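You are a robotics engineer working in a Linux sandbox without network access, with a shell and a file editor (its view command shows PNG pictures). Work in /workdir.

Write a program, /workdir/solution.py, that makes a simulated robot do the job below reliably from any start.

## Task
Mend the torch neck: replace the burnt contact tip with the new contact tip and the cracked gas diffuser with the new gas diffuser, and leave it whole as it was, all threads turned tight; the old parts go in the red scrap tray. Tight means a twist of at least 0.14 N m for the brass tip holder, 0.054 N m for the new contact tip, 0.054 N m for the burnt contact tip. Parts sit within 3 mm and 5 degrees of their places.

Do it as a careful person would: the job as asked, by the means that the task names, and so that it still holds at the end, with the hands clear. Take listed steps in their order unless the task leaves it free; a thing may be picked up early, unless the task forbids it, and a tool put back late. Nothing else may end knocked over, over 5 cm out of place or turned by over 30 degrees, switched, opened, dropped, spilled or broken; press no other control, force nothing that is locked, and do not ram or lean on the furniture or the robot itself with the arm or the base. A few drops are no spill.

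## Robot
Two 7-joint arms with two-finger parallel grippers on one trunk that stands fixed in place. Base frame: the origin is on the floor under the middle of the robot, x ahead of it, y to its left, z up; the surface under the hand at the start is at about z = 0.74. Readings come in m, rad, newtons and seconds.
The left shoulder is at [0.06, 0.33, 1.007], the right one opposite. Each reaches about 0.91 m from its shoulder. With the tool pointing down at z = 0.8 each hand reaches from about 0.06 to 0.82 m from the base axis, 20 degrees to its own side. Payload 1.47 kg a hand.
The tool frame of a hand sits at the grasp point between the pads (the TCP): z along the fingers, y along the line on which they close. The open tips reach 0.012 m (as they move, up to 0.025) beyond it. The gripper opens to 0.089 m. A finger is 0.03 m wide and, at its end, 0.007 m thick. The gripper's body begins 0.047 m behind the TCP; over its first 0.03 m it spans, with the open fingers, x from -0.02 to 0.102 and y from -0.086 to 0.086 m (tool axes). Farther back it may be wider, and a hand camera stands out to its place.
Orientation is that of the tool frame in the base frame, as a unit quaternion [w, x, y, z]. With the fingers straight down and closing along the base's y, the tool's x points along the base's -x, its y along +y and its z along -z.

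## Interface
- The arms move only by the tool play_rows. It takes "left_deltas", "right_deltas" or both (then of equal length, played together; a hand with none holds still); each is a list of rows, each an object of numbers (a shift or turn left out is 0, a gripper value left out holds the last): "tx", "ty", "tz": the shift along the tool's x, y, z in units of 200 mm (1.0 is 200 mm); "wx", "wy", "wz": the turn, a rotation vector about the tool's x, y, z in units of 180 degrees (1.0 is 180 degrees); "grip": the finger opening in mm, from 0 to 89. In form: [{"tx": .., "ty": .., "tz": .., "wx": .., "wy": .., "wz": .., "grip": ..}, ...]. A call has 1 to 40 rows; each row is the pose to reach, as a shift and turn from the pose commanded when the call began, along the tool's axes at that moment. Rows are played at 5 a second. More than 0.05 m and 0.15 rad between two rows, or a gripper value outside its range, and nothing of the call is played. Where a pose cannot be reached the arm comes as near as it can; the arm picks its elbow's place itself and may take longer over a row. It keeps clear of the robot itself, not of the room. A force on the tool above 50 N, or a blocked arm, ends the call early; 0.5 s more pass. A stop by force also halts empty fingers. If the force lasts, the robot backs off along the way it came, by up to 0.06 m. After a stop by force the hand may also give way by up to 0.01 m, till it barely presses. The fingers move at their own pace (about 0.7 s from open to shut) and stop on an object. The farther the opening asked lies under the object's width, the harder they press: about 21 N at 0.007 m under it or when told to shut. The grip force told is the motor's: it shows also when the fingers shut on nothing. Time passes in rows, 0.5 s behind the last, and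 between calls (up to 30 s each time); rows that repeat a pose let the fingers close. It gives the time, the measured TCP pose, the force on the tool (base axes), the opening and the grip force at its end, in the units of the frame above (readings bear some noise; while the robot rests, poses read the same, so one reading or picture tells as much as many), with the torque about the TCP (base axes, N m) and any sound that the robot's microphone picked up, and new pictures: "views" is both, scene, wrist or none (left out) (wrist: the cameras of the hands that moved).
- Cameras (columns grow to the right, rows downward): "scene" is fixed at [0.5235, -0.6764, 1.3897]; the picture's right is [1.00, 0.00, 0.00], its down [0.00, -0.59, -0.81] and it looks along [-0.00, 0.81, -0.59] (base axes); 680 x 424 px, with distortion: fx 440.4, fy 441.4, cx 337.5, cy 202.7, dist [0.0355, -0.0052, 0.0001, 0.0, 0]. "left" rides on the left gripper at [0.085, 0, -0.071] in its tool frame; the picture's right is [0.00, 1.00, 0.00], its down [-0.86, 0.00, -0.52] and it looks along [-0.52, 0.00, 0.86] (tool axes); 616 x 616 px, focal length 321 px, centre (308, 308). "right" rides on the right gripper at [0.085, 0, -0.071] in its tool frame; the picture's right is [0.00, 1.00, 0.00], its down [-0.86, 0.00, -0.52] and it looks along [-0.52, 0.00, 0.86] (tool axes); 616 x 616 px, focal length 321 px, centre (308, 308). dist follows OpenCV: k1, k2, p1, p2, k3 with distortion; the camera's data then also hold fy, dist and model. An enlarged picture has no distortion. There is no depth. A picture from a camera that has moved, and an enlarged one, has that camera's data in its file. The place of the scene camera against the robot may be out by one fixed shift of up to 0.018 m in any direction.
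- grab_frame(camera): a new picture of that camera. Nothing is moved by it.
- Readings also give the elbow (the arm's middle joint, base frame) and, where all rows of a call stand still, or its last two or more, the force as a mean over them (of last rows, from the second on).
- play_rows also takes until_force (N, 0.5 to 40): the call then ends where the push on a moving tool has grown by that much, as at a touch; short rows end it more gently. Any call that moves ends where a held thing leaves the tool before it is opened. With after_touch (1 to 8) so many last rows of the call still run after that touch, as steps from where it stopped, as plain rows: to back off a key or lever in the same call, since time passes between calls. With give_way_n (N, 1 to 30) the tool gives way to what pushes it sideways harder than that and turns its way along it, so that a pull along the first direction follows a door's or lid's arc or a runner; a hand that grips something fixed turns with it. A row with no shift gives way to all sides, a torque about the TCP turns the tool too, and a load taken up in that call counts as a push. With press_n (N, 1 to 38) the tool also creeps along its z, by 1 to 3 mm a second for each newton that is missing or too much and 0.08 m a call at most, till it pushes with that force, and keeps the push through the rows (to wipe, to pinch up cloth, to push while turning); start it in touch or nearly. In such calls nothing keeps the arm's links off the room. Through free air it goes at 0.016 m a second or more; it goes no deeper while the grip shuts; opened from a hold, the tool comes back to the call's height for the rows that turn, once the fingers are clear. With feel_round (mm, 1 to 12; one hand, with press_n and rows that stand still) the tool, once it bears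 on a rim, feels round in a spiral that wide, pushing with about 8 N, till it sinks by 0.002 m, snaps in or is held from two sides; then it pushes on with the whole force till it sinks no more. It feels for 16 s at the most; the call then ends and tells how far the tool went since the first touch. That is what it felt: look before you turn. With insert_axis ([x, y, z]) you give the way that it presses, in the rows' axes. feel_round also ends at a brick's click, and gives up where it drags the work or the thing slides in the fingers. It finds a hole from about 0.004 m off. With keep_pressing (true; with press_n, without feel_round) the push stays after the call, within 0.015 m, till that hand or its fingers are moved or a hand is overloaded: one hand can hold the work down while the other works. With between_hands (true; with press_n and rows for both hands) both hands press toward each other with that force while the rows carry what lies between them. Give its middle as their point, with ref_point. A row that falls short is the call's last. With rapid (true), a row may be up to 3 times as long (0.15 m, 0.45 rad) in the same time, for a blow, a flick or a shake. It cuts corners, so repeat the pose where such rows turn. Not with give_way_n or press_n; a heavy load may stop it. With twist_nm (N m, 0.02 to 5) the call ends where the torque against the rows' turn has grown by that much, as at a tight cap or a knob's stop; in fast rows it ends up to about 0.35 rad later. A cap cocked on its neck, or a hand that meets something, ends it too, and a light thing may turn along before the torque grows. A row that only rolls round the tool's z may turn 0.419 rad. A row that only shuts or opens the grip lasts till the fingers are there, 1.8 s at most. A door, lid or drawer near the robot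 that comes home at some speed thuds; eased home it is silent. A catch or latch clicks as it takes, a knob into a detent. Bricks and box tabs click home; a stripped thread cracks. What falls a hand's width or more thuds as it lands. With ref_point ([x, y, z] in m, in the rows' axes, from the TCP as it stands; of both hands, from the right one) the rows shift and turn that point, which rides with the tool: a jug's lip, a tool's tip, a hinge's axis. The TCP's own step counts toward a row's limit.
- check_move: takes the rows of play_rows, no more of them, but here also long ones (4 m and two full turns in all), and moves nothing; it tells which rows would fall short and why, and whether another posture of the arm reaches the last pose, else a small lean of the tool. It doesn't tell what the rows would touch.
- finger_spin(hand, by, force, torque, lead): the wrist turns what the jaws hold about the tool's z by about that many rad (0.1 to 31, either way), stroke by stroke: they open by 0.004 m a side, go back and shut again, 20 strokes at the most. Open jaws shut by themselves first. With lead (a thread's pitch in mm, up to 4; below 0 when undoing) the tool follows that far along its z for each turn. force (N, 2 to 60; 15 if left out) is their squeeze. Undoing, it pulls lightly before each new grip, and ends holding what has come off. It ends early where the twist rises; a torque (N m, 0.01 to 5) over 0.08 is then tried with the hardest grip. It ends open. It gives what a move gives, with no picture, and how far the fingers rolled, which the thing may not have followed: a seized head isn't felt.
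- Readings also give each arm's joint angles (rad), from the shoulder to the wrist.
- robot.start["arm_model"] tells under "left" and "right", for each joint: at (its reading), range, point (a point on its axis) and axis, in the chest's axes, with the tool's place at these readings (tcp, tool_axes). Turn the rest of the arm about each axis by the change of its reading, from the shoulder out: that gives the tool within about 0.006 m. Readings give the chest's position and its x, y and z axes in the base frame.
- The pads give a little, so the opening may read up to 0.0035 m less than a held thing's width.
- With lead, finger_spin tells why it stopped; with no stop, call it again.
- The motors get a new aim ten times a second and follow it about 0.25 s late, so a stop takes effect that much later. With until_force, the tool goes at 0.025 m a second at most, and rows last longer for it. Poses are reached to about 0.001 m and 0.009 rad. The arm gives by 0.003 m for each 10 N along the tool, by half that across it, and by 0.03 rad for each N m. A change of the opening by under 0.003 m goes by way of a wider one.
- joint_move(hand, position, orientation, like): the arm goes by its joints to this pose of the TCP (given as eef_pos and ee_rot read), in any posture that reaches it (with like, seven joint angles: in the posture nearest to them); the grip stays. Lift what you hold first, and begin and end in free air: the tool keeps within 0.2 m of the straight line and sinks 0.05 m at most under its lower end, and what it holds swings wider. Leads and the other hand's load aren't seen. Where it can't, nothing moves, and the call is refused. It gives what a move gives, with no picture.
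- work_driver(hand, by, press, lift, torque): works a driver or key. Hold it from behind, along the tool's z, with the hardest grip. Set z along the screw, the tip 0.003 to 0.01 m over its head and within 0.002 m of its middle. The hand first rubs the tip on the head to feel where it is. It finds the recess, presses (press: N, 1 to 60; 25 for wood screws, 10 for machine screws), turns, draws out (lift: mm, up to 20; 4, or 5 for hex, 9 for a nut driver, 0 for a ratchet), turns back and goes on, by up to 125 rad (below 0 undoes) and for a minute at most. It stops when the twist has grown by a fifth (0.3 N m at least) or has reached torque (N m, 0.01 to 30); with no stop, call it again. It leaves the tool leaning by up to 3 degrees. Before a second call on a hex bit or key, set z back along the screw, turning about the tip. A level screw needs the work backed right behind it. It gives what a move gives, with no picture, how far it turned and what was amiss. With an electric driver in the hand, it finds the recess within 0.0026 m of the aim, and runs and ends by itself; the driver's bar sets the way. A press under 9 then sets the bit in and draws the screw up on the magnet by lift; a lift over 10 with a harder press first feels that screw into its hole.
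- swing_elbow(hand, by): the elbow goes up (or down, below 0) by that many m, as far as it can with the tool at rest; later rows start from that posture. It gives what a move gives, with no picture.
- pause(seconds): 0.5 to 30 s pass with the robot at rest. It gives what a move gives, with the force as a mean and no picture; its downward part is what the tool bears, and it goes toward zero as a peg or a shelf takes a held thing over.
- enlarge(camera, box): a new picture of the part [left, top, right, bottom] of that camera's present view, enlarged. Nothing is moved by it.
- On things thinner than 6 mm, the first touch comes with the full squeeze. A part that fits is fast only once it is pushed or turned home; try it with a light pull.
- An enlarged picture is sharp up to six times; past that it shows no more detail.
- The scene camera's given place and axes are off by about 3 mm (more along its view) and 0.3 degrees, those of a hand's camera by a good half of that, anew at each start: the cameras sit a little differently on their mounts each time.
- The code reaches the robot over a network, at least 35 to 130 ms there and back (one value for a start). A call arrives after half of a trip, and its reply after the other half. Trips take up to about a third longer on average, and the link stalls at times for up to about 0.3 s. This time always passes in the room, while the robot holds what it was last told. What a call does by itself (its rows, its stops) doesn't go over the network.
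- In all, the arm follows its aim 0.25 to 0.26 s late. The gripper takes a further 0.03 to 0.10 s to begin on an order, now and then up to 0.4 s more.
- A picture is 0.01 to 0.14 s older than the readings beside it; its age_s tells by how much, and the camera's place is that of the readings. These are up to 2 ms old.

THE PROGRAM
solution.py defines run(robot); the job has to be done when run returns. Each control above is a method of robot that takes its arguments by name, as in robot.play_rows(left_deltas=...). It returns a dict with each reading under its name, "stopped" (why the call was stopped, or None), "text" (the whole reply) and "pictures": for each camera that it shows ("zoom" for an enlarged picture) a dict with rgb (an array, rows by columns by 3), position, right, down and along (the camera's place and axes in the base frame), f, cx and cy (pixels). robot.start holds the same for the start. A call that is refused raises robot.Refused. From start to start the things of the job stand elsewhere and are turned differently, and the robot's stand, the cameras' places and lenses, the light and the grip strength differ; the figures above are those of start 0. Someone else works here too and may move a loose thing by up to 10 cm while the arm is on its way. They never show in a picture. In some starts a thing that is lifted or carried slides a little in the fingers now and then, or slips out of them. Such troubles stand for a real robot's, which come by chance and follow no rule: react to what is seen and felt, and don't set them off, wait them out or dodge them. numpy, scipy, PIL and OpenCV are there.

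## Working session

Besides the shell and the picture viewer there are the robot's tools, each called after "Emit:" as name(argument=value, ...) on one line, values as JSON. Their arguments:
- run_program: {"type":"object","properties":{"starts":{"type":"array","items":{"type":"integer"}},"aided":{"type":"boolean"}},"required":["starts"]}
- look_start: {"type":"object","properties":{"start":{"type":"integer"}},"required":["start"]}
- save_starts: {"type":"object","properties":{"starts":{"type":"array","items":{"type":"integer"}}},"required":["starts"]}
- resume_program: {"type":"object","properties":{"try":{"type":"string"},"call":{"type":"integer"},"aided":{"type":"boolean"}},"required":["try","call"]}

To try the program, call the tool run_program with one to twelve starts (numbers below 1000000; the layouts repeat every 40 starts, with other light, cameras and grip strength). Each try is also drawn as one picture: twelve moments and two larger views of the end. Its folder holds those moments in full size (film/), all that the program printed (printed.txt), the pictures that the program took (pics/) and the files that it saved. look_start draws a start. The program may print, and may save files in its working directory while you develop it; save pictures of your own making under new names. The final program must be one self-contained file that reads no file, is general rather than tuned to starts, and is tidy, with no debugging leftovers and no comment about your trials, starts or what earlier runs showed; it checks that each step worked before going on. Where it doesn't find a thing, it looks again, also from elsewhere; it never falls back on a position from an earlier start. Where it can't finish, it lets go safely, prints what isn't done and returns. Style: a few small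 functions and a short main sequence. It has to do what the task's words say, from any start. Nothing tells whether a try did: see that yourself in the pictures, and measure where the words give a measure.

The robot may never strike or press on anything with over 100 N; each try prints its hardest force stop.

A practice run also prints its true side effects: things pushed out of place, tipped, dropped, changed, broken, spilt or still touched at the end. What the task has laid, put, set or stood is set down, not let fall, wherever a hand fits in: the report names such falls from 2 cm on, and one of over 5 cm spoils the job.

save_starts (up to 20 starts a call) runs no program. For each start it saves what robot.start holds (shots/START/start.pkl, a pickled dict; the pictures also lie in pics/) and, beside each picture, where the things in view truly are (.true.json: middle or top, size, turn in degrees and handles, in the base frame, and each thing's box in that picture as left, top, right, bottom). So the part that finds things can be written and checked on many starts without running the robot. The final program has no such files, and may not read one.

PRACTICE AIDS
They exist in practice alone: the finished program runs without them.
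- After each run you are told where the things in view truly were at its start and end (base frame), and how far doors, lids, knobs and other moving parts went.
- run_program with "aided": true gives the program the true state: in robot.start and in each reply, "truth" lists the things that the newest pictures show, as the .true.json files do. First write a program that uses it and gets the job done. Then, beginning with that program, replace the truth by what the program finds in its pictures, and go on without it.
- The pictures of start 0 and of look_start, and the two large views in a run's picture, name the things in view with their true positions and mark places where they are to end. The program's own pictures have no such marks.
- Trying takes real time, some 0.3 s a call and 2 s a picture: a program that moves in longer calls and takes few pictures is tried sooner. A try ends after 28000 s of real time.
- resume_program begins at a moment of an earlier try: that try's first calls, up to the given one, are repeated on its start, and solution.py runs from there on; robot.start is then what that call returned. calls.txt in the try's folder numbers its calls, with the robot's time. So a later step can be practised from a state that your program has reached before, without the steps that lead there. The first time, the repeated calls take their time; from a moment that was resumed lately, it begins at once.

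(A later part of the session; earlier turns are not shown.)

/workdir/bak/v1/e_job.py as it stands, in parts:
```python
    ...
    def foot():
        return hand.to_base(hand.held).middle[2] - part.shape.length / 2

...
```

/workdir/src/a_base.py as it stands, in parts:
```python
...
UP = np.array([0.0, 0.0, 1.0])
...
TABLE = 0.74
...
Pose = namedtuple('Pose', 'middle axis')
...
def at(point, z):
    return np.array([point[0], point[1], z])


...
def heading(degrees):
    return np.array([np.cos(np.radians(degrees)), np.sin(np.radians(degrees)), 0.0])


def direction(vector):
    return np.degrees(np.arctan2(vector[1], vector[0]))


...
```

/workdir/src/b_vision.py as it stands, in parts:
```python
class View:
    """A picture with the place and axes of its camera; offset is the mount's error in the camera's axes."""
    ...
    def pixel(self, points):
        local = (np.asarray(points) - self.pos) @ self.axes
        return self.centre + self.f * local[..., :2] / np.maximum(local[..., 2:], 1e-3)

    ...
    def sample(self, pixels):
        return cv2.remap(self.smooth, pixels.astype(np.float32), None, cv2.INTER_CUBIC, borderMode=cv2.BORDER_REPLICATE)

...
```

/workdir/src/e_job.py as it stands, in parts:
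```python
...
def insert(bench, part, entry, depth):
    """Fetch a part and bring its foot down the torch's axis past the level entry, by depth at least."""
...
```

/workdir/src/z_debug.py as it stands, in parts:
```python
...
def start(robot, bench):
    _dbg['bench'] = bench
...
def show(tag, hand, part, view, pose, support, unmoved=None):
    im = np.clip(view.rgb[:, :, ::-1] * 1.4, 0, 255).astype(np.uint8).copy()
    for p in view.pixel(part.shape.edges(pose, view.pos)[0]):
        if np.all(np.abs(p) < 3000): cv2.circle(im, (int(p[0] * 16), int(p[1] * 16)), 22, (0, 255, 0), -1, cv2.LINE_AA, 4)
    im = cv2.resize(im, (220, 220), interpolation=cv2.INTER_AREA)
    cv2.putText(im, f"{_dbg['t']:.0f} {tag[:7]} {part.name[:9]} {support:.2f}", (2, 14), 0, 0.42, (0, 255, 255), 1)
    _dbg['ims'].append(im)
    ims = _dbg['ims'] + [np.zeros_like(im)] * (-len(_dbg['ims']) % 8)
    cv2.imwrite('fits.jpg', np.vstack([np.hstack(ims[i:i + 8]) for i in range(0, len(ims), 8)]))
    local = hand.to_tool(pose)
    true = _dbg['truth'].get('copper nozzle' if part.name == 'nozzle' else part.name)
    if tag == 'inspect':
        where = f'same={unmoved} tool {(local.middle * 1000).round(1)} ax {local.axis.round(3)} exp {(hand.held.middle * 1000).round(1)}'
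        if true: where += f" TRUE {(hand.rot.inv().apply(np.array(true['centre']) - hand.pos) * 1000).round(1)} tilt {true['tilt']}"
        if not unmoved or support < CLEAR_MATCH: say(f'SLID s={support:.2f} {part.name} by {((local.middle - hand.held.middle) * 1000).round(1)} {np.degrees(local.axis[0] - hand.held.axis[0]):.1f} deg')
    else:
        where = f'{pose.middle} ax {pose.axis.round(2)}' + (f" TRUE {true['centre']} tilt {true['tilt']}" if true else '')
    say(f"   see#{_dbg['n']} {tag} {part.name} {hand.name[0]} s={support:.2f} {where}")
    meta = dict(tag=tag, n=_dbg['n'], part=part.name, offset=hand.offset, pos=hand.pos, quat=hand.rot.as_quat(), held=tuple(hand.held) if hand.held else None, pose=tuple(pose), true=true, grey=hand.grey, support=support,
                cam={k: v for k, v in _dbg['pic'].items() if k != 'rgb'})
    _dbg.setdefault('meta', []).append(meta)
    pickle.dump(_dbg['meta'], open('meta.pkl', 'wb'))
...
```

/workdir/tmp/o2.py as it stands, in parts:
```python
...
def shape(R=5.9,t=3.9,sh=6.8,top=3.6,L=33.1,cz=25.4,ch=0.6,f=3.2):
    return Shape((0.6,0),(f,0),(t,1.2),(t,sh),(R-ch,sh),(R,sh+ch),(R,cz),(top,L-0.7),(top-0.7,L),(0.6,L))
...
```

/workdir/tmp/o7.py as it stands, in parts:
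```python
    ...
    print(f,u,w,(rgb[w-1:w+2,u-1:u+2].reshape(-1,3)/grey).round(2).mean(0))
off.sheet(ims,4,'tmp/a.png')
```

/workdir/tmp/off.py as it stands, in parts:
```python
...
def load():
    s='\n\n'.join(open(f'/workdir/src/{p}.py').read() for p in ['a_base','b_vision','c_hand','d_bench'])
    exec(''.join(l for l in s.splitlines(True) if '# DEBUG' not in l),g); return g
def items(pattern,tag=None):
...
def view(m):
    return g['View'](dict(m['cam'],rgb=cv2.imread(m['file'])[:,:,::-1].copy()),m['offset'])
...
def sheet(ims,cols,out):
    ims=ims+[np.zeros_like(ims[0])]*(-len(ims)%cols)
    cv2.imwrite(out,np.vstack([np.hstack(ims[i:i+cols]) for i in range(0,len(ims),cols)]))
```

```bash
cd /workdir; echo ---2; grep -n -B4 -A4 "50 N\|above 50" runs/027_start2/log.txt | cut -c1-420 | head -24; echo ---8; grep -v "play_r\|pause\|colour" runs/027_start8/log.txt | awk -F'[][]' '$2>300 && $2<440' | cut -c1-210; echo ---39; grep -v "play_r\|pause\|colour" runs/027_start39/log.txt | awk -F'[][]' '$2>300 && $2<326' | cut -c1-210
```

```text
---2
294-[ 436.0]    insert new contact tip: in by [-0.7407  0.4977 -4.9094] force [ 0.4 -0.6 -0.1]
295-[ 441.6]       .245 r play_r 2 {'press_n': 8, 'feel_round': 3} p[ 0.5458 -0.1006  0.9344] a[-19.8   1.2] w12.1/27.8 F[0.7 0.7 1. ] Tz-0.01 j[-0.2  0.3  0.7  1.8 -0.2  1.  -2.2] !! ['the right tool went since the first touch: [-0.0004, -0.0003, -0.0002]', 'stopped in row 2 (right hand): it sank and bears again, or is held from two sides; the commanded pose is now the measured one']
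296-[ 442.7]       .246 r pause 0  p[ 0.5458 -0.1006  0.9344] a[-19.8   1.2] w12.1/27.9 F[ 0.8 -0.2  0.5] Tz-0.01 j[-0.2  0.3  0.7  1.8 -0.2  1.  -2.2] 
297-[ 442.7]    felt round: in by [-0.6407  0.8977 -4.5094] force [ 0.8 -0.2  0.5]
298:[ 443.7]       .247 r play_r 3  p[ 0.5444 -0.1     0.9387] a[-19.7   0.9] w12.1/28.4 F[ 1.   0.8 -1.7] Tz0.0 j[-0.2  0.3  0.7  1.8 -0.2  1.1 -2.2] !! ['stops so far: 1, the hardest at 50 N', 'stopped in row 3 (right hand): the force on the tool passed its limit at 50 N (the readings are from after the stop); the commanded pose is now the measured one']
299-[ 444.7]       .248 r pause 0  p[ 0.5444 -0.1     0.9387] a[-19.7   0.9] w12.1/27.7 F[ 1.8  2.4 -2.9] Tz-0.01 j[-0.2  0.3  0.7  1.8 -0.2  1.1 -2.2] 
300:[ 445.9]       .249 r play_r 3  p[ 0.5474 -0.1004  0.9764] a[-19.8   1.7] w0.3/21.8 F[ 0.1 -1.1  0.5] Tz-0.01 j[-0.2  0.3  0.7  1.8 -0.2  1.1 -2.2] !! ['stops so far: 1, the hardest at 50 N', 'stopped in row 3 (right hand): the held thing left the tool; the commanded pose is now the measured one']
301-[ 447.0]       .250 r pause 0  p[ 0.5457 -0.0997  0.9736] a[-19.7   1.4] w0.3/22.9 F[ 0.4 -0.5 -0.4] Tz0.01 j[-0.2  0.3  0.7  1.8 -0.2  1.1 -2.2] 
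302-[ 447.0] RETRY fit_tip: the new contact tip slipped out of the fingers
303:[ 448.3]       .251 r play_r 1 {'grip': 50.0} p[ 0.5464 -0.0998  0.9646] a[-19.6  -0.1] w49.4/0.0 F[ 0.7 -0.1  0.2] Tz-0.02 j[-0.2  0.3  0.7  1.8 -0.2  1.2 -2.2] !! ['stops so far: 1, the hardest at 50 N']
304-[ 449.3]       .252 r pause 0  p[ 0.5464 -0.0998  0.9646] a[-19.6  -0.1] w49.4/0.0 F[-0.2 -0.1 -0.5] Tz-0.01 j[-0.2  0.3  0.7  1.8 -0.2  1.2 -2.2] 
305-[ 449.3]    see#253 on torch new contact tip r s=0.78 [ 0.5452 -0.0998  0.9084] ax [-0.  0.  1.] TRUE [0.545, -0.1, 0.909] tilt 0
306-[ 449.3]    colour new contact tip 0.85 0.52 0.33
307-[ 449.3]    height new contact tip 4.3 True
308:[ 450.4]       .254 r play_r 1 {'grip': np.float64(26.1)} p[ 0.5456 -0.0986  0.9659] a[-19.6   0.3] w25.7/0.1 F[-0.3  0.9  1.4] Tz-0.02 j[-0.2  0.3  0.7  1.8 -0.2  1.2 -2.2] !! ['stops so far: 1, the hardest at 50 N']
309:[ 452.5]       .255 r play_r 8 {'until_force': 6} p[ 0.5455 -0.0988  0.9271] a[-19.6   0.2] w25.7/0.1 F[ 0.1 -0.1 -0.1] Tz0.04 j[-0.2  0.3  0.7  1.8 -0.2  1.1 -2.2] !! ['stops so far: 1, the hardest at 50 N']
310-[ 453.6]       .256 r pause 0  p[ 0.5455 -0.0989  0.9274] a[-19.6   0.2] w25.7/0.1 F[ 0.  -0.4  0.3] Tz-0.01 j[-0.2  0.3  0.7  1.8 -0.2  1.1 -2.2] 
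311:[ 454.4]       .257 r play_r 1  p[ 0.5455 -0.0989  0.9274] a[-19.6   0.2] w25.7/0.1 F[-0.1  0.1  0.2] Tz0.01 j[-0.2  0.3  0.7  1.8 -0.2  1.1 -2.2] !! ['stops so far: 1, the hardest at 50 N']
312-[ 455.4]       .258 r pause 0  p[ 0.5446 -0.0994  0.9274] a[-19.6   0.2] w25.7/0.1 F[0.  0.1 0. ] Tz0.0 j[-0.2  0.3  0.7  1.8 -0.2  1.1 -2.2] 
313:[ 456.6]       .259 r play_r 1 {'grip': 0} p[ 0.5445 -0.0997  0.9274] a[-19.6   0.2] w12.1/27.8 F[ 0.  -0.6 -0.6] Tz0.0 j[-0.2  0.3  0.7  1.8 -0.2  1.1 -2.2] !! ['stops so far: 1, the hardest at 50 N']
314:[ 458.1]       .260 r play_r 5 {'until_force': 5} p[ 0.5446 -0.0993  0.9277] a[-19.6   0.3] w12.1/27.9 F[0.1 0.3 0. ] Tz-0.01 j[-0.2  0.3  0.7  1.8 -0.2  1.1 -2.2] !! ['stops so far: 1, the hardest at 50 N', "stopped in row 5 (right hand): the force on the tool changed by as much as was asked; the commanded pose now lies on the row's line, as far along as the tool got"]
315:[ 474.6]       .261 r finger 0 {'by': -31, 'lead': np.float64(-1.25), 'force': 20} p[ 0.5443 -0.0999  0.9325] a[40.2  0.2] w11.6/28.2 F[-0.1  0.2 -0.6] Tz0.0 j[-0.5  0.5  1.1  1.8 -0.5  1.2 -3.1] !! ['stops so far: 1, the hardest at 50 N', 'fingers rolled: -4.189', 'strokes: 2', 'stopped: it has come off its thread and is still held']
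316:[ 475.4]       .262 r play_r 1 {'grip': 0} p[ 0.5442 -0.0998  0.9324] a[40.2  0.2] w11.6/28.3 F[-0.4 -1.1  0.1] Tz0.01 j[-0.5  0.5  1.1  1.8 -0.5  1.2 -3.1] !! ['stops so far: 1, the hardest at 50 N']
317:[ 477.4]       .263 r play_r 7  p[ 0.5438 -0.0999  0.9514] a[40.2  0.2] w11.6/27.5 F[-0.3 -0.9 -0.9] Tz0.03 j[-0.5  0.5  1.2  1.8 -0.5  1.2 -3.1] !! ['stops so far: 1, the hardest at 50 N']
---8
[ 302.0] DROPPED burnt contact tip near [0.3443 0.13   1.    ]
[ 304.5] RETRY scrap: the burnt contact tip slipped out of the fingers
[ 304.5]    see#124 examine burnt contact tip r s=0.69 [0.3615 0.1237 0.746 ] ax [-0.64 -0.77  0.  ] TRUE [0.362, 0.124, 0.746] tilt 90
[ 308.9]    tray [ 530. -250.] [ 89. 118.] 5
[ 312.2]    see#131 examine burnt contact tip r s=0.69 [0.3609 0.1237 0.746 ] ax [-0.6 -0.8  0. ] TRUE [0.362, 0.124, 0.746] tilt 90
[ 323.7] draw clear burnt contact tip right [0.3531 0.1307 0.768 ] [-40.   0.] short by 0.2
[ 331.3] RETRY scrap: the burnt contact tip lay hemmed in
[ 332.4]    see#141 examine burnt contact tip r s=0.67 [0.3304 0.1499 0.746 ] ax [-0.61 -0.79  0.  ] TRUE [0.331, 0.15, 0.746] tilt 90
[ 336.9]    tray [ 530. -250.] [ 89. 119.] 6
[ 342.5]    see#149 examine burnt contact tip r s=0.57 [0.3298 0.1509 0.746 ] ax [-0.62 -0.79  0.  ] TRUE [0.331, 0.15, 0.746] tilt 90
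[ 342.5] pick burnt contact tip right [0.3277 0.1482 0.7664] [-128.    0.]
[ 347.3]    see#152 examine burnt contact tip r s=0.57 [0.3304 0.15   0.7458] ax [-0.63 -0.78  0.  ] TRUE [0.331, 0.15, 0.746] tilt 90
[ 357.5] SLID s=0.61 burnt contact tip by [-2.7  0.1  3.3] 0.1 deg
[ 357.5]    see#160 inspect burnt contact tip r s=0.61 same=False tool [ 0.9  0.1 24.1] ax [-0.999 -0.    -0.052] exp [ 3.6 -0.  20.8] TRUE [ 4.5 -0.3 20.3] tilt 90
[ 360.2]    see#163 inspect burnt contact tip r s=0.61 same=True tool [ 1.2  0.1 24. ] ax [-0.998 -0.    -0.057] exp [ 0.9  0.  24.1] TRUE [ 4.8  0.5 20.8] tilt 93
[ 360.2] put burnt contact tip right [0.3433 0.1295 0.77  ] [-120.   -3.]
[ 369.7]    touched at -3.7 mm, force [-0.5 -0.2  0.7]
[ 376.2]    see#174 examine burnt contact tip r s=0.58 [0.3447 0.1341 0.746 ] ax [-0.48 -0.88  0.  ] TRUE [0.346, 0.134, 0.746] tilt 90
[ 383.3]    tray [ 530. -250.] [ 89. 118.] 5
[ 388.5]    see#182 examine burnt contact tip r s=0.55 [0.3453 0.1342 0.746 ] ax [-0.51 -0.86  0.  ] TRUE [0.346, 0.134, 0.746] tilt 90
[ 388.5] pick burnt contact tip right [0.3435 0.1312 0.7665] [-121.    0.]
[ 394.6]    see#186 examine burnt contact tip r s=0.56 [0.3457 0.1335 0.7458] ax [-0.5  -0.86  0.  ] TRUE [0.346, 0.134, 0.746] tilt 90
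[ 404.9] SLID s=0.61 burnt contact tip by [-2.8 -0.3  2.8] 0.1 deg
[ 404.9]    see#194 inspect burnt contact tip r s=0.61 same=False tool [ 0.4 -0.3 23.9] ax [-0.999  0.    -0.053] exp [ 3.1  0.  21.1] TRUE [ 3.   0.1 20.7] tilt 90
[ 407.7]    see#197 inspect burnt contact tip r s=0.61 same=True tool [ 0.2  0.1 23.9] ax [-0.999 -0.    -0.05 ] exp [ 0.4 -0.  23.9] TRUE [ 3.7  0.4 20.6] tilt 93
[ 407.7] put burnt contact tip right [0.3436 0.13   0.7699] [-120.   -3.]
[ 416.6]    touched at -3.6 mm, force [ 0.7  0.2 -0.4]
[ 422.6]    see#208 examine burnt contact tip r s=0.59 [0.3452 0.1342 0.746 ] ax [-0.51 -0.86 -0.  ] TRUE [0.346, 0.134, 0.746] tilt 90
[ 429.6]    tray [ 530. -250.] [ 88. 119.] 5
[ 435.0]    see#216 examine burnt contact tip r s=0.56 [0.3455 0.1344 0.746 ] ax [-0.5  -0.86 -0.  ] TRUE [0.346, 0.134, 0.746] tilt 90
[ 435.0] pick burnt contact tip right [0.3437 0.1315 0.7665] [-120.    0.]
---39
[ 312.8]       .142 r finger 0 {'by': -31, 'lead': np.float64(-1.25), 'force': 60} p[ 0.5451 -0.0497  0.9335] a[14.   0.8] w12.3/28.2 F[ 0.1 -0.4 -0.7] Tz0.03 j[ 0.1  0.4  0.5  1.7 -0.2  1.1 -2.7] !! ['fingers 
[ 319.7]    see#148 inspect burnt contact tip r s=0.72 same=True tool [ 0.3  0.  19.2] ax [ 0.009 -0.    -1.   ] exp [-0.  -0.  18.9] TRUE [ 0.2 -0.4 19.9] tilt 1
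[ 321.6] DROPPED burnt contact tip near [ 0.4844 -0.2285  1.    ]
[ 324.1] RETRY scrap: the burnt contact tip slipped out of the fingers
[ 324.1]    tray [ 504. -235.] [ 90. 118.] 69
[ 324.1]    see#153 examine burnt contact tip r s=0.15 [ 0.5117 -0.2847  0.746 ] ax [ 0.93 -0.35  0.  ] TRUE [0.508, -0.087, 0.746] tilt 90
[ 324.1]    see#154 examine burnt contact tip r s=0.55 [ 0.5086 -0.0863  0.746 ] ax [0.11 0.99 0.  ] TRUE [0.508, -0.087, 0.746] tilt 90
[ 324.1]    tray [ 504. -235.] [ 90. 119.] 69
[ 324.1] RETRY scrap: the burnt contact tip cannot be grasped
[ 324.1]    tray [ 504. -235.] [ 89. 118.] 69
[ 324.1]    see#157 examine burnt contact tip r s=0.15 [ 0.5113 -0.2846  0.746 ] ax [-0.94  0.35  0.  ] TRUE [0.508, -0.087, 0.746] tilt 90
[ 324.1]    see#158 examine burnt contact tip r s=0.18 [ 0.5891 -0.0892  0.746 ] ax [ 1.   -0.02  0.  ] TRUE [0.508, -0.087, 0.746] tilt 90
[ 324.1]    see#159 examine burnt contact tip r s=0.25 [ 0.6205 -0.0867  0.746 ] ax [-0.95 -0.31  0.  ] TRUE [0.508, -0.087, 0.746] tilt 90
[ 324.1]    see#160 examine burnt contact tip r s=0.33 [ 0.5996 -0.0338  0.752 ] ax [-0.57 -0.82  0.  ] TRUE [0.508, -0.087, 0.746] tilt 90
```

```bash
cd /workdir; echo ---13; grep -v "play_r\|pause\|colour\|tray" runs/027_start13/log.txt | awk -F'[][]' '$2>90 && $2<250' | grep -v "s=0.[12]" | cut -c1-210; echo ---14; grep -v "play_r\|pause\|colour\|tray" runs/027_start14/log.txt | awk -F'[][]' '$2>425 && $2<610' | grep -v "s=0.[12]"| cut -c1-210
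```

```text
---13
[  97.3]    see#68 inspect cracked gas diffuser r s=0.79 same=True tool [-0.6  0.1 20.9] ax [ 0.011 -0.002 -1.   ] exp [-0.4  0.  20.4] TRUE [ 0.3 -0.3 21. ] tilt 0
[ 100.0] DROPPED cracked gas diffuser near [ 0.5416 -0.331   1.0004]
[ 102.7] RETRY scrap: the cracked gas diffuser slipped out of the fingers
[ 102.7]    see#75 examine cracked gas diffuser r s=0.33 [ 0.6435 -0.2915  0.75  ] ax [ 0.01 -1.    0.  ] TRUE [0.677, -0.186, 0.75] tilt 90
[ 110.3]    see#80 examine cracked gas diffuser r s=0.33 [ 0.6423 -0.2905  0.75  ] ax [ 0.02 -1.    0.  ] TRUE [0.677, -0.186, 0.75] tilt 90
[ 110.3]    see#81 examine cracked gas diffuser r s=0.38 [ 0.4683 -0.1822  0.75  ] ax [0.95 0.3  0.  ] TRUE [0.677, -0.186, 0.75] tilt 90
[ 110.3]    see#82 examine cracked gas diffuser r s=0.30 [ 0.604  -0.1361  0.75  ] ax [-0.2  -0.98  0.  ] TRUE [0.677, -0.186, 0.75] tilt 90
[ 110.3]    see#83 examine cracked gas diffuser r s=0.42 [ 0.5925 -0.0925  0.756 ] ax [0.17 0.99 0.  ] TRUE [0.677, -0.186, 0.75] tilt 90
[ 118.3]    see#89 examine cracked gas diffuser r s=0.37 [ 0.6409 -0.2914  0.75  ] ax [-0.01  1.    0.  ] TRUE [0.677, -0.186, 0.75] tilt 90
[ 124.8]    see#95 examine cracked gas diffuser r s=0.30 [ 0.6421 -0.2914  0.75  ] ax [0.04 1.   0.  ] TRUE [0.677, -0.186, 0.75] tilt 90
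[ 124.8]    see#96 examine cracked gas diffuser r s=0.48 [ 0.625  -0.1188  0.75  ] ax [0.03 1.   0.  ] TRUE [0.677, -0.186, 0.75] tilt 90
[ 124.8]    see#97 examine cracked gas diffuser r s=0.41 [ 0.6248 -0.0805  0.75  ] ax [-0.08  1.    0.  ] TRUE [0.677, -0.186, 0.75] tilt 90
[ 132.4]    see#101 examine cracked gas diffuser r s=0.36 [ 0.642  -0.2889  0.75  ] ax [-1.  0.  0.] TRUE [0.677, -0.186, 0.75] tilt 90
[ 132.4]    see#103 examine cracked gas diffuser r s=0.32 [ 0.5804 -0.0955  0.756 ] ax [ 0.35 -0.94  0.  ] TRUE [0.677, -0.186, 0.75] tilt 90
[ 144.6]    see#112 examine cracked gas diffuser l s=0.30 [ 0.4482 -0.1875  0.75  ] ax [0.96 0.3  0.  ] TRUE [0.677, -0.186, 0.75] tilt 90
[ 144.6]    see#113 examine cracked gas diffuser l s=0.41 [ 0.5907 -0.1154  0.756 ] ax [-0.73 -0.68  0.  ] TRUE [0.677, -0.186, 0.75] tilt 90
[ 150.9]    see#117 examine cracked gas diffuser l s=0.35 [ 0.5843 -0.122   0.756 ] ax [-0.76 -0.66  0.  ] TRUE [0.677, -0.186, 0.75] tilt 90
[ 150.9]    see#119 examine cracked gas diffuser l s=0.46 [ 0.6896 -0.1494  0.7515] ax [-0.45 -0.85  0.28] TRUE [0.677, -0.186, 0.75] tilt 90
[ 156.9]    see#126 examine cracked gas diffuser l s=0.40 [ 0.594  -0.1106  0.756 ] ax [-0.04 -1.    0.  ] TRUE [0.677, -0.186, 0.75] tilt 90
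[ 164.1]    see#131 examine cracked gas diffuser l s=0.46 [0.5229 0.0425 0.75  ] ax [-0. -1.  0.] TRUE [0.677, -0.186, 0.75] tilt 90
[ 164.1]    see#132 examine cracked gas diffuser l s=0.58 [0.7492 0.0786 0.7517] ax [ 0.2  -0.98  0.02] TRUE [0.677, -0.186, 0.75] tilt 90
[ 164.1] RETRY scrap: the cracked gas diffuser is nowhere to be seen
[ 164.1]    see#134 examine cracked gas diffuser l s=0.45 [0.523  0.0425 0.75  ] ax [-0.01 -1.    0.  ] TRUE [0.677, -0.186, 0.75] tilt 90
[ 164.1]    see#135 examine cracked gas diffuser l s=0.56 [0.7491 0.0786 0.7517] ax [ 0.2  -0.98  0.02] TRUE [0.677, -0.186, 0.75] tilt 90
[ 178.1]    see#146 examine cracked gas diffuser l s=0.36 [ 0.5842 -0.1224  0.756 ] ax [-0.72 -0.7   0.  ] TRUE [0.677, -0.186, 0.75] tilt 90
[ 178.1]    see#148 examine cracked gas diffuser l s=0.53 [ 0.69   -0.1505  0.7515] ax [-0.46 -0.81  0.36] TRUE [0.677, -0.186, 0.75] tilt 90
[ 184.7]    see#155 examine cracked gas diffuser l s=0.40 [ 0.592  -0.1112  0.756 ] ax [ 0.97 -0.23  0.  ] TRUE [0.677, -0.186, 0.75] tilt 90
[ 184.7]    see#156 examine cracked gas diffuser l s=0.41 [0.4994 0.0417 0.75  ] ax [ 0.01 -1.    0.  ] TRUE [0.677, -0.186, 0.75] tilt 90
[ 192.4]    see#160 examine cracked gas diffuser l s=0.46 [0.5229 0.0422 0.75  ] ax [ 0. -1.  0.] TRUE [0.677, -0.186, 0.75] tilt 90
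[ 192.4]    see#161 examine cracked gas diffuser l s=0.59 [0.7473 0.0786 0.7517] ax [ 0.21 -0.98  0.01] TRUE [0.677, -0.186, 0.75] tilt 90
[ 202.0]    see#170 examine cracked gas diffuser r s=0.37 [ 0.4651 -0.1728  0.75  ] ax [-0.95 -0.3   0.  ] TRUE [0.677, -0.186, 0.75] tilt 90
[ 207.2]    see#175 examine cracked gas diffuser r s=0.44 [ 0.6402 -0.2909  0.7517] ax [-0.04 -0.99  0.13] TRUE [0.677, -0.186, 0.75] tilt 90
[ 207.2]    see#177 examine cracked gas diffuser r s=0.44 [ 0.5913 -0.0917  0.756 ] ax [ 0.77 -0.64  0.  ] TRUE [0.677, -0.186, 0.75] tilt 90
[ 212.7]    see#184 examine cracked gas diffuser r s=0.48 [ 0.6222 -0.1206  0.75  ] ax [-0.03 -1.    0.  ] TRUE [0.677, -0.186, 0.75] tilt 90
[ 219.0]    see#188 examine cracked gas diffuser r s=0.38 [ 0.6419 -0.2888  0.75  ] ax [ 1.   -0.01  0.  ] TRUE [0.677, -0.186, 0.75] tilt 90
[ 219.0]    see#190 examine cracked gas diffuser r s=0.32 [ 0.58   -0.0953  0.756 ] ax [-0.39  0.92  0.  ] TRUE [0.677, -0.186, 0.75] tilt 90
[ 219.0] RETRY scrap: the cracked gas diffuser is nowhere to be seen
[ 219.0]    see#193 examine cracked gas diffuser r s=0.38 [ 0.642  -0.2888  0.75  ] ax [-1.  0.  0.] TRUE [0.677, -0.186, 0.75] tilt 90
[ 219.0]    see#195 examine cracked gas diffuser r s=0.32 [ 0.5802 -0.0953  0.756 ] ax [ 0.36 -0.93  0.  ] TRUE [0.677, -0.186, 0.75] tilt 90
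[ 219.0]    see#196 examine cracked gas diffuser r s=0.30 [ 0.6322 -0.1184  0.75  ] ax [-1.    0.01  0.  ] TRUE [0.677, -0.186, 0.75] tilt 90
[ 229.1]    see#200 examine cracked gas diffuser r s=0.31 [ 0.6422 -0.2908  0.75  ] ax [ 0.02 -1.    0.  ] TRUE [0.677, -0.186, 0.75] tilt 90
[ 229.1]    see#201 examine cracked gas diffuser r s=0.37 [ 0.4671 -0.1789  0.75  ] ax [-0.95 -0.3   0.  ] TRUE [0.677, -0.186, 0.75] tilt 90
[ 229.1]    see#202 examine cracked gas diffuser r s=0.49 [ 0.7133 -0.1659  0.7528] ax [0.79 0.43 0.45] TRUE [0.677, -0.186, 0.75] tilt 90
[ 229.1]    see#203 examine cracked gas diffuser r s=0.36 [ 0.7388 -0.2241  0.75  ] ax [-0.99  0.17  0.  ] TRUE [0.677, -0.186, 0.75] tilt 90
[ 236.2]    see#209 examine cracked gas diffuser r s=0.35 [ 0.6411 -0.2903  0.75  ] ax [ 0.01 -1.    0.  ] TRUE [0.677, -0.186, 0.75] tilt 90
[ 236.2]    see#210 examine cracked gas diffuser r s=0.51 [ 0.4467 -0.1779  0.7518] ax [0.95 0.3  0.1 ] TRUE [0.677, -0.186, 0.75] tilt 90
[ 236.2] RETRY scrap: the cracked gas diffuser cannot be grasped
[ 236.2]    see#215 examine cracked gas diffuser r s=0.44 [ 0.5906 -0.0919  0.756 ] ax [ 0.77 -0.64  0.  ] TRUE [0.677, -0.186, 0.75] tilt 90
[ 246.4]    see#221 examine cracked gas diffuser r s=0.31 [ 0.6425 -0.2906  0.75  ] ax [ 0.02 -1.    0.  ] TRUE [0.677, -0.186, 0.75] tilt 90
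[ 246.4]    see#222 examine cracked gas diffuser r s=0.79 [ 0.6809 -0.1867  0.75  ] ax [0.09 1.   0.  ] TRUE [0.677, -0.186, 0.75] tilt 90
[ 246.4] RETRY scrap: the cracked gas diffuser cannot be grasped
[ 246.4]    see#225 examine cracked gas diffuser r s=0.30 [ 0.6426 -0.2906  0.75  ] ax [ 0.02 -1.    0.  ] TRUE [0.677, -0.186, 0.75] tilt 90
[ 246.4]    see#227 examine cracked gas diffuser r s=0.49 [ 0.7129 -0.1781  0.7517] ax [-0.81 -0.43 -0.4 ] TRUE [0.677, -0.186, 0.75] tilt 90
[ 246.4]    see#228 examine cracked gas diffuser r s=0.35 [ 0.739  -0.2241  0.75  ] ax [-0.98  0.18  0.  ] TRUE [0.677, -0.186, 0.75] tilt 90
[ 246.4]    see#230 examine cracked gas diffuser r s=0.30 [ 0.6426 -0.2905  0.75  ] ax [ 0.01 -1.    0.  ] TRUE [0.677, -0.186, 0.75] tilt 90
---14
[ 432.3]    see#234 inspect new contact tip r s=0.80 same=True tool [-0.   0.2 19.9] ax [ 0.011  0.    -1.   ] exp [-0.   0.  19.6] TRUE [ 0.6 -0.4 19.5] tilt 0
[ 435.9] DROPPED new contact tip near [ 0.6449 -0.0483  0.9993]
[ 438.4] RETRY fit_tip: the new contact tip slipped out of the fingers
[ 441.6]    height new contact tip -1.0 False
[ 441.6]    see#243 examine new contact tip r s=0.57 [ 0.5595 -0.0271  0.7459] ax [0.16 0.99 0.  ] TRUE [0.559, -0.027, 0.746] tilt 90
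[ 441.6] RETRY fit_tip: the new contact tip cannot be grasped
[ 453.7]    see#254 examine new contact tip r s=0.69 [ 0.8397 -0.051   0.7507] ax [-0.74 -0.44  0.51] TRUE [0.559, -0.027, 0.746] tilt 90
[ 453.7] RETRY fit_tip: the new contact tip cannot be grasped
[ 471.0]    see#271 examine new contact tip r s=0.62 [ 0.8219 -0.0721  0.7552] ax [-0.58 -0.25  0.78] TRUE [0.559, -0.027, 0.746] tilt 90
[ 481.4]    see#280 examine new contact tip r s=0.31 [0.8136 0.0573 0.7461] ax [-1.    0.02  0.  ] TRUE [0.559, -0.027, 0.746] tilt 90
[ 481.4]    see#282 examine new contact tip r s=0.36 [0.8282 0.1127 0.7565] ax [0. 0. 1.] TRUE [0.559, -0.027, 0.746] tilt 90
[ 508.5]    see#300 examine new contact tip r s=0.70 [ 0.8235 -0.0722  0.754 ] ax [-0.58  0.07  0.81] TRUE [0.559, -0.027, 0.746] tilt 90
[ 508.5] RETRY fit_tip: the new contact tip cannot be grasped
[ 536.5]    see#323 examine new contact tip l s=0.69 [ 0.8408 -0.1077  0.7481] ax [-0.72  0.51  0.47] TRUE [0.559, -0.027, 0.746] tilt 90
[ 536.5] RETRY fit_tip: the new contact tip cannot be grasped
[ 556.9]    see#343 examine new contact tip l s=0.32 [0.8545 0.2327 0.746 ] ax [0.96 0.27 0.  ] TRUE [0.559, -0.027, 0.746] tilt 90
[ 581.6] RETRY fit_tip: the new contact tip is nowhere to be seen
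[ 581.6]    see#361 examine new contact tip r s=0.59 [ 0.5588 -0.027   0.746 ] ax [0.16 0.99 0.  ] TRUE [0.559, -0.027, 0.746] tilt 90
[ 590.7]    see#366 examine new contact tip l s=0.63 [ 0.5575 -0.0272  0.746 ] ax [0.14 0.99 0.  ] TRUE [0.559, -0.027, 0.746] tilt 90
[ 590.7] pick new contact tip left [ 0.5595 -0.0128  0.7674] [ 82. -58.]
[ 596.2]    see#370 examine new contact tip l s=0.66 [ 0.5576 -0.0276  0.7461] ax [0.15 0.99 0.  ] TRUE [0.559, -0.027, 0.746] tilt 90
[ 605.0] SLID s=0.64 new contact tip by [-1.4  1.4  2.1] -3.1 deg
[ 605.0]    see#378 inspect new contact tip l s=0.64 same=False tool [-11.4   1.4  25.2] ax [-0.585 -0.001 -0.811] exp [-10.    0.   23.1] TRUE [-10.6  -0.2  22.5] tilt 90
```

```bash
cd /workdir; cat > tmp/o8.py <<'P'
import sys; sys.path.insert(0,'tmp')
import off, cv2, numpy as np, glob, json, pickle
g=off.load(); ims=[]
for s in (0,1,2,5,7,9,13,14,21,30,33,38):
    d=sorted(glob.glob(f'runs/0[12]?_start{s}'))
    if not d: continue
    d=d[-1]
    t=json.load(open(glob.glob(f'shots/{s}/pics/*scene*.true.json')[0])); t=t if isinstance(t,list) else t['things']
    torch=np.array([x for x in t if x['name']=='copper nozzle'][0]['centre'])
    f=sorted(glob.glob(d+'/pics/*_right.json'))[1]; j=json.load(open(f)); rgb=cv2.imread(f[:-4]+'png')
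    v=g['View'](dict({k:np.array(x) if isinstance(x,list) else x for k,x in j.items()},rgb=rgb))
    G=np.stack(np.meshgrid(np.arange(0.3,-0.1,-0.002),np.arange(0.3,-0.3,-0.002),indexing='ij'),-1)+torch[:2]
    px=v.pixel(np.dstack([G,np.full(G.shape[:2],0.74)])).astype(np.float32)
    im=cv2.remap(rgb,px,None,cv2.INTER_LINEAR)
    for x in (0.1,0.15,0.2): im[int((0.3-x)/0.002),::4]=(0,0,255)
    for y in (-0.2,0,0.2): im[::4,int((0.3-y)/0.002)]=(0,0,255)
    cv2.putText(im,f'{s} {torch[:2]}',(2,195),0,0.45,(0,255,255),1); ims.append(im)
off.sheet(ims,4,'tmp/a.png')
P
python tmp/o8.py
```

```text
(no output)
```

View /workdir/tmp/a.png

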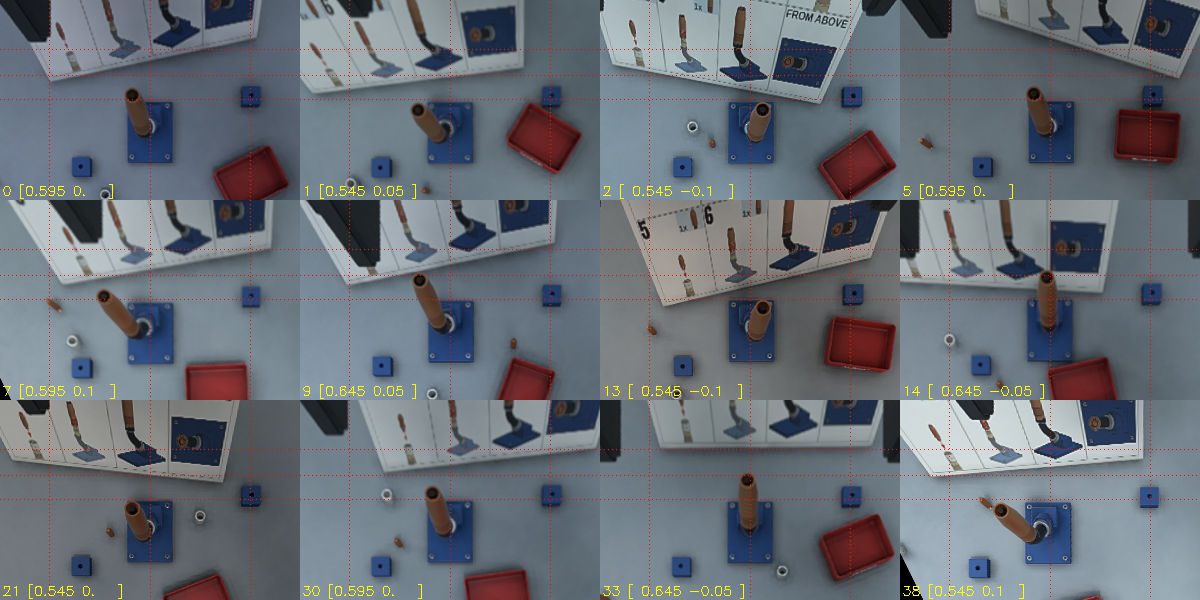

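```bash
cd /workdir; cat > tmp/o9.py <<'P'
import sys; sys.path.insert(0,'tmp')
import off, cv2, numpy as np, glob, json, pickle, time
g=off.load(); globals().update({k:v for k,v in g.items() if not k.startswith('__')}); ims=[]
def spot_leaflet(view, torch):
    along = np.arange(-0.33, 0.33, 0.01)
    best = (-np.inf, None)
    for x, turn in product(np.arange(0.08, 0.28, 0.002), range(-22, 23)):
        line = at(torch + [x, 0, 0], TABLE) + np.outer(along, heading(turn + 90))
        table, paper = view.sample(view.pixel(np.array([line - 0.002 * heading(turn), line + 0.004 * heading(turn)]))).sum(2)
        rise = ndimage.uniform_filter1d(np.clip(paper - table, -1, 4) - 1, 42, mode='constant')
        if rise.max() > best[0]: best = rise.max(), Pose(line[rise.argmax()], heading(turn))
    return best
for s in range(40):
    d=sorted(glob.glob(f'runs/0[12]?_start{s}'))
    if not d: print('none',s); continue
    d=d[-1]
    t=json.load(open(glob.glob(f'shots/{s}/pics/*scene*.true.json')[0])); t=t if isinstance(t,list) else t['things']
    torch=at([x for x in t if x['name']=='copper nozzle'][0]['centre'],0)
    f=sorted(glob.glob(d+'/pics/*_right.json'))[1]; j=json.load(open(f)); rgb=cv2.imread(f[:-4]+'png')
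    v=View(dict({k:np.array(x) if isinstance(x,list) else x for k,x in j.items()},rgb=rgb[:,:,::-1].copy()))
    t0=time.time(); sc,foot=spot_leaflet(v,torch)
    print(s,round(sc,2),(foot.middle-torch)[:2].round(3),round(direction(foot.axis)),round(time.time()-t0,1),end=' | ')
    P=pickle.load(open(f'shots/{s}/start.pkl','rb'))['pictures']['scene']; sv=View(P)
    side=np.cross(UP,foot.axis); top=0.25*(UP+0.65*foot.axis)
    quad=np.array([foot.middle-0.21*side,foot.middle+0.21*side,foot.middle+0.21*side+top,foot.middle-0.21*side+top])
    im=rgb.copy(); cv2.polylines(im,[v.pixel(quad).astype(np.int32)],True,(0,0,255),2)
    im2=P['rgb'][:,:,::-1].copy(); cv2.polylines(im2,[sv.pixel(quad).astype(np.int32)],True,(0,0,255),1)
    ims.append(np.hstack([cv2.resize(im[200:540],(290,160),interpolation=cv2.INTER_AREA),cv2.resize(im2[60:300,340:580],(160,160),interpolation=cv2.INTER_AREA)]))
off.sheet(ims[:24],3,'tmp/a.png')
P
python tmp/o9.py
```

```text
0 3.0 [0.178 0.   ] 12 0.2 | 1 3.0 [0.137 0.069] 7 0.4 | 2 3.0 [0.131 0.069] -11 0.4 | 3 3.0 [ 0.149 -0.06 ] -1 0.2 | 4 2.86 [ 0.158 -0.138] 10 0.4 | 5 3.0 [ 0.209 -0.048] -17 0.4 | 6 3.0 [ 0.204 -0.019] 13 0.4 | 7 3.0 [ 0.165 -0.03 ] 10 0.4 | 8 3.0 [ 0.162 -0.059] 12 0.4 | 9 3.0 [0.172 0.   ] 12 0.4 | 10 3.0 [ 0.207 -0.02 ] -3 0.3 | 11 3.0 [0.184 0.068] -15 0.2 | 12 2.9 [ 0.221 -0.13 ] 5 0.3 | 13 3.0 [ 0.135 -0.029] 13 0.2 | 14 2.68 [0.128 0.11 ] -3 0.2 | 15 3.0 [ 0.196 -0.12 ] 4 0.2 | 16 3.0 [ 0.126 -0.099] 7 0.2 | 17 3.0 [0.156 0.   ] -3 0.3 | 18 3.0 [0.132 0.05 ] 5 0.4 | 19 3.0 [ 0.19 -0.02] -11 0.4 | 20 2.79 [ 0.17  -0.086] 18 0.4 | 21 3.0 [0.157 0.07 ] -6 0.4 | 22 1.22 [0.174 0.01 ] -1 0.3 | 23 3.0 [0.142 0.04 ] 3 0.4 | 24 2.42 [ 0.2  -0.11] 5 0.3 | 25 3.0 [0.135 0.01 ] 5 0.2 | 26 2.85 [ 0.148 -0.09 ] 0 0.2 | 27 3.0 [0.153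 0.01 ] -3 0.3 | 28 1.74 [0.123 0.219] 4 0.3 | 29 3.0 [ 0.214 -0.04 ] 9 0.3 | 30 3.0 [ 0.18  -0.079] 7 0.3 | 31 2.41 [0.133 0.1  ] 2 0.2 | 32 3.0 [ 0.186 -0.04 ] -9 0.4 | 33 2.98 [ 0.206 -0.02 ] 0 0.4 | 34 2.86 [ 0.192 -0.099] 7 0.4 | 35 3.0 [0.154 0.08 ] 6 0.4 | 36 3.0 [0.164 0.048] -16 0.3 | 37 3.0 [ 0.198 -0.08 ] 4 0.2 | 38 3.0 [0.163 0.03 ] 5 0.4 | 39 3.0 [ 0.17 -0.01] 13 0.2 | 
```

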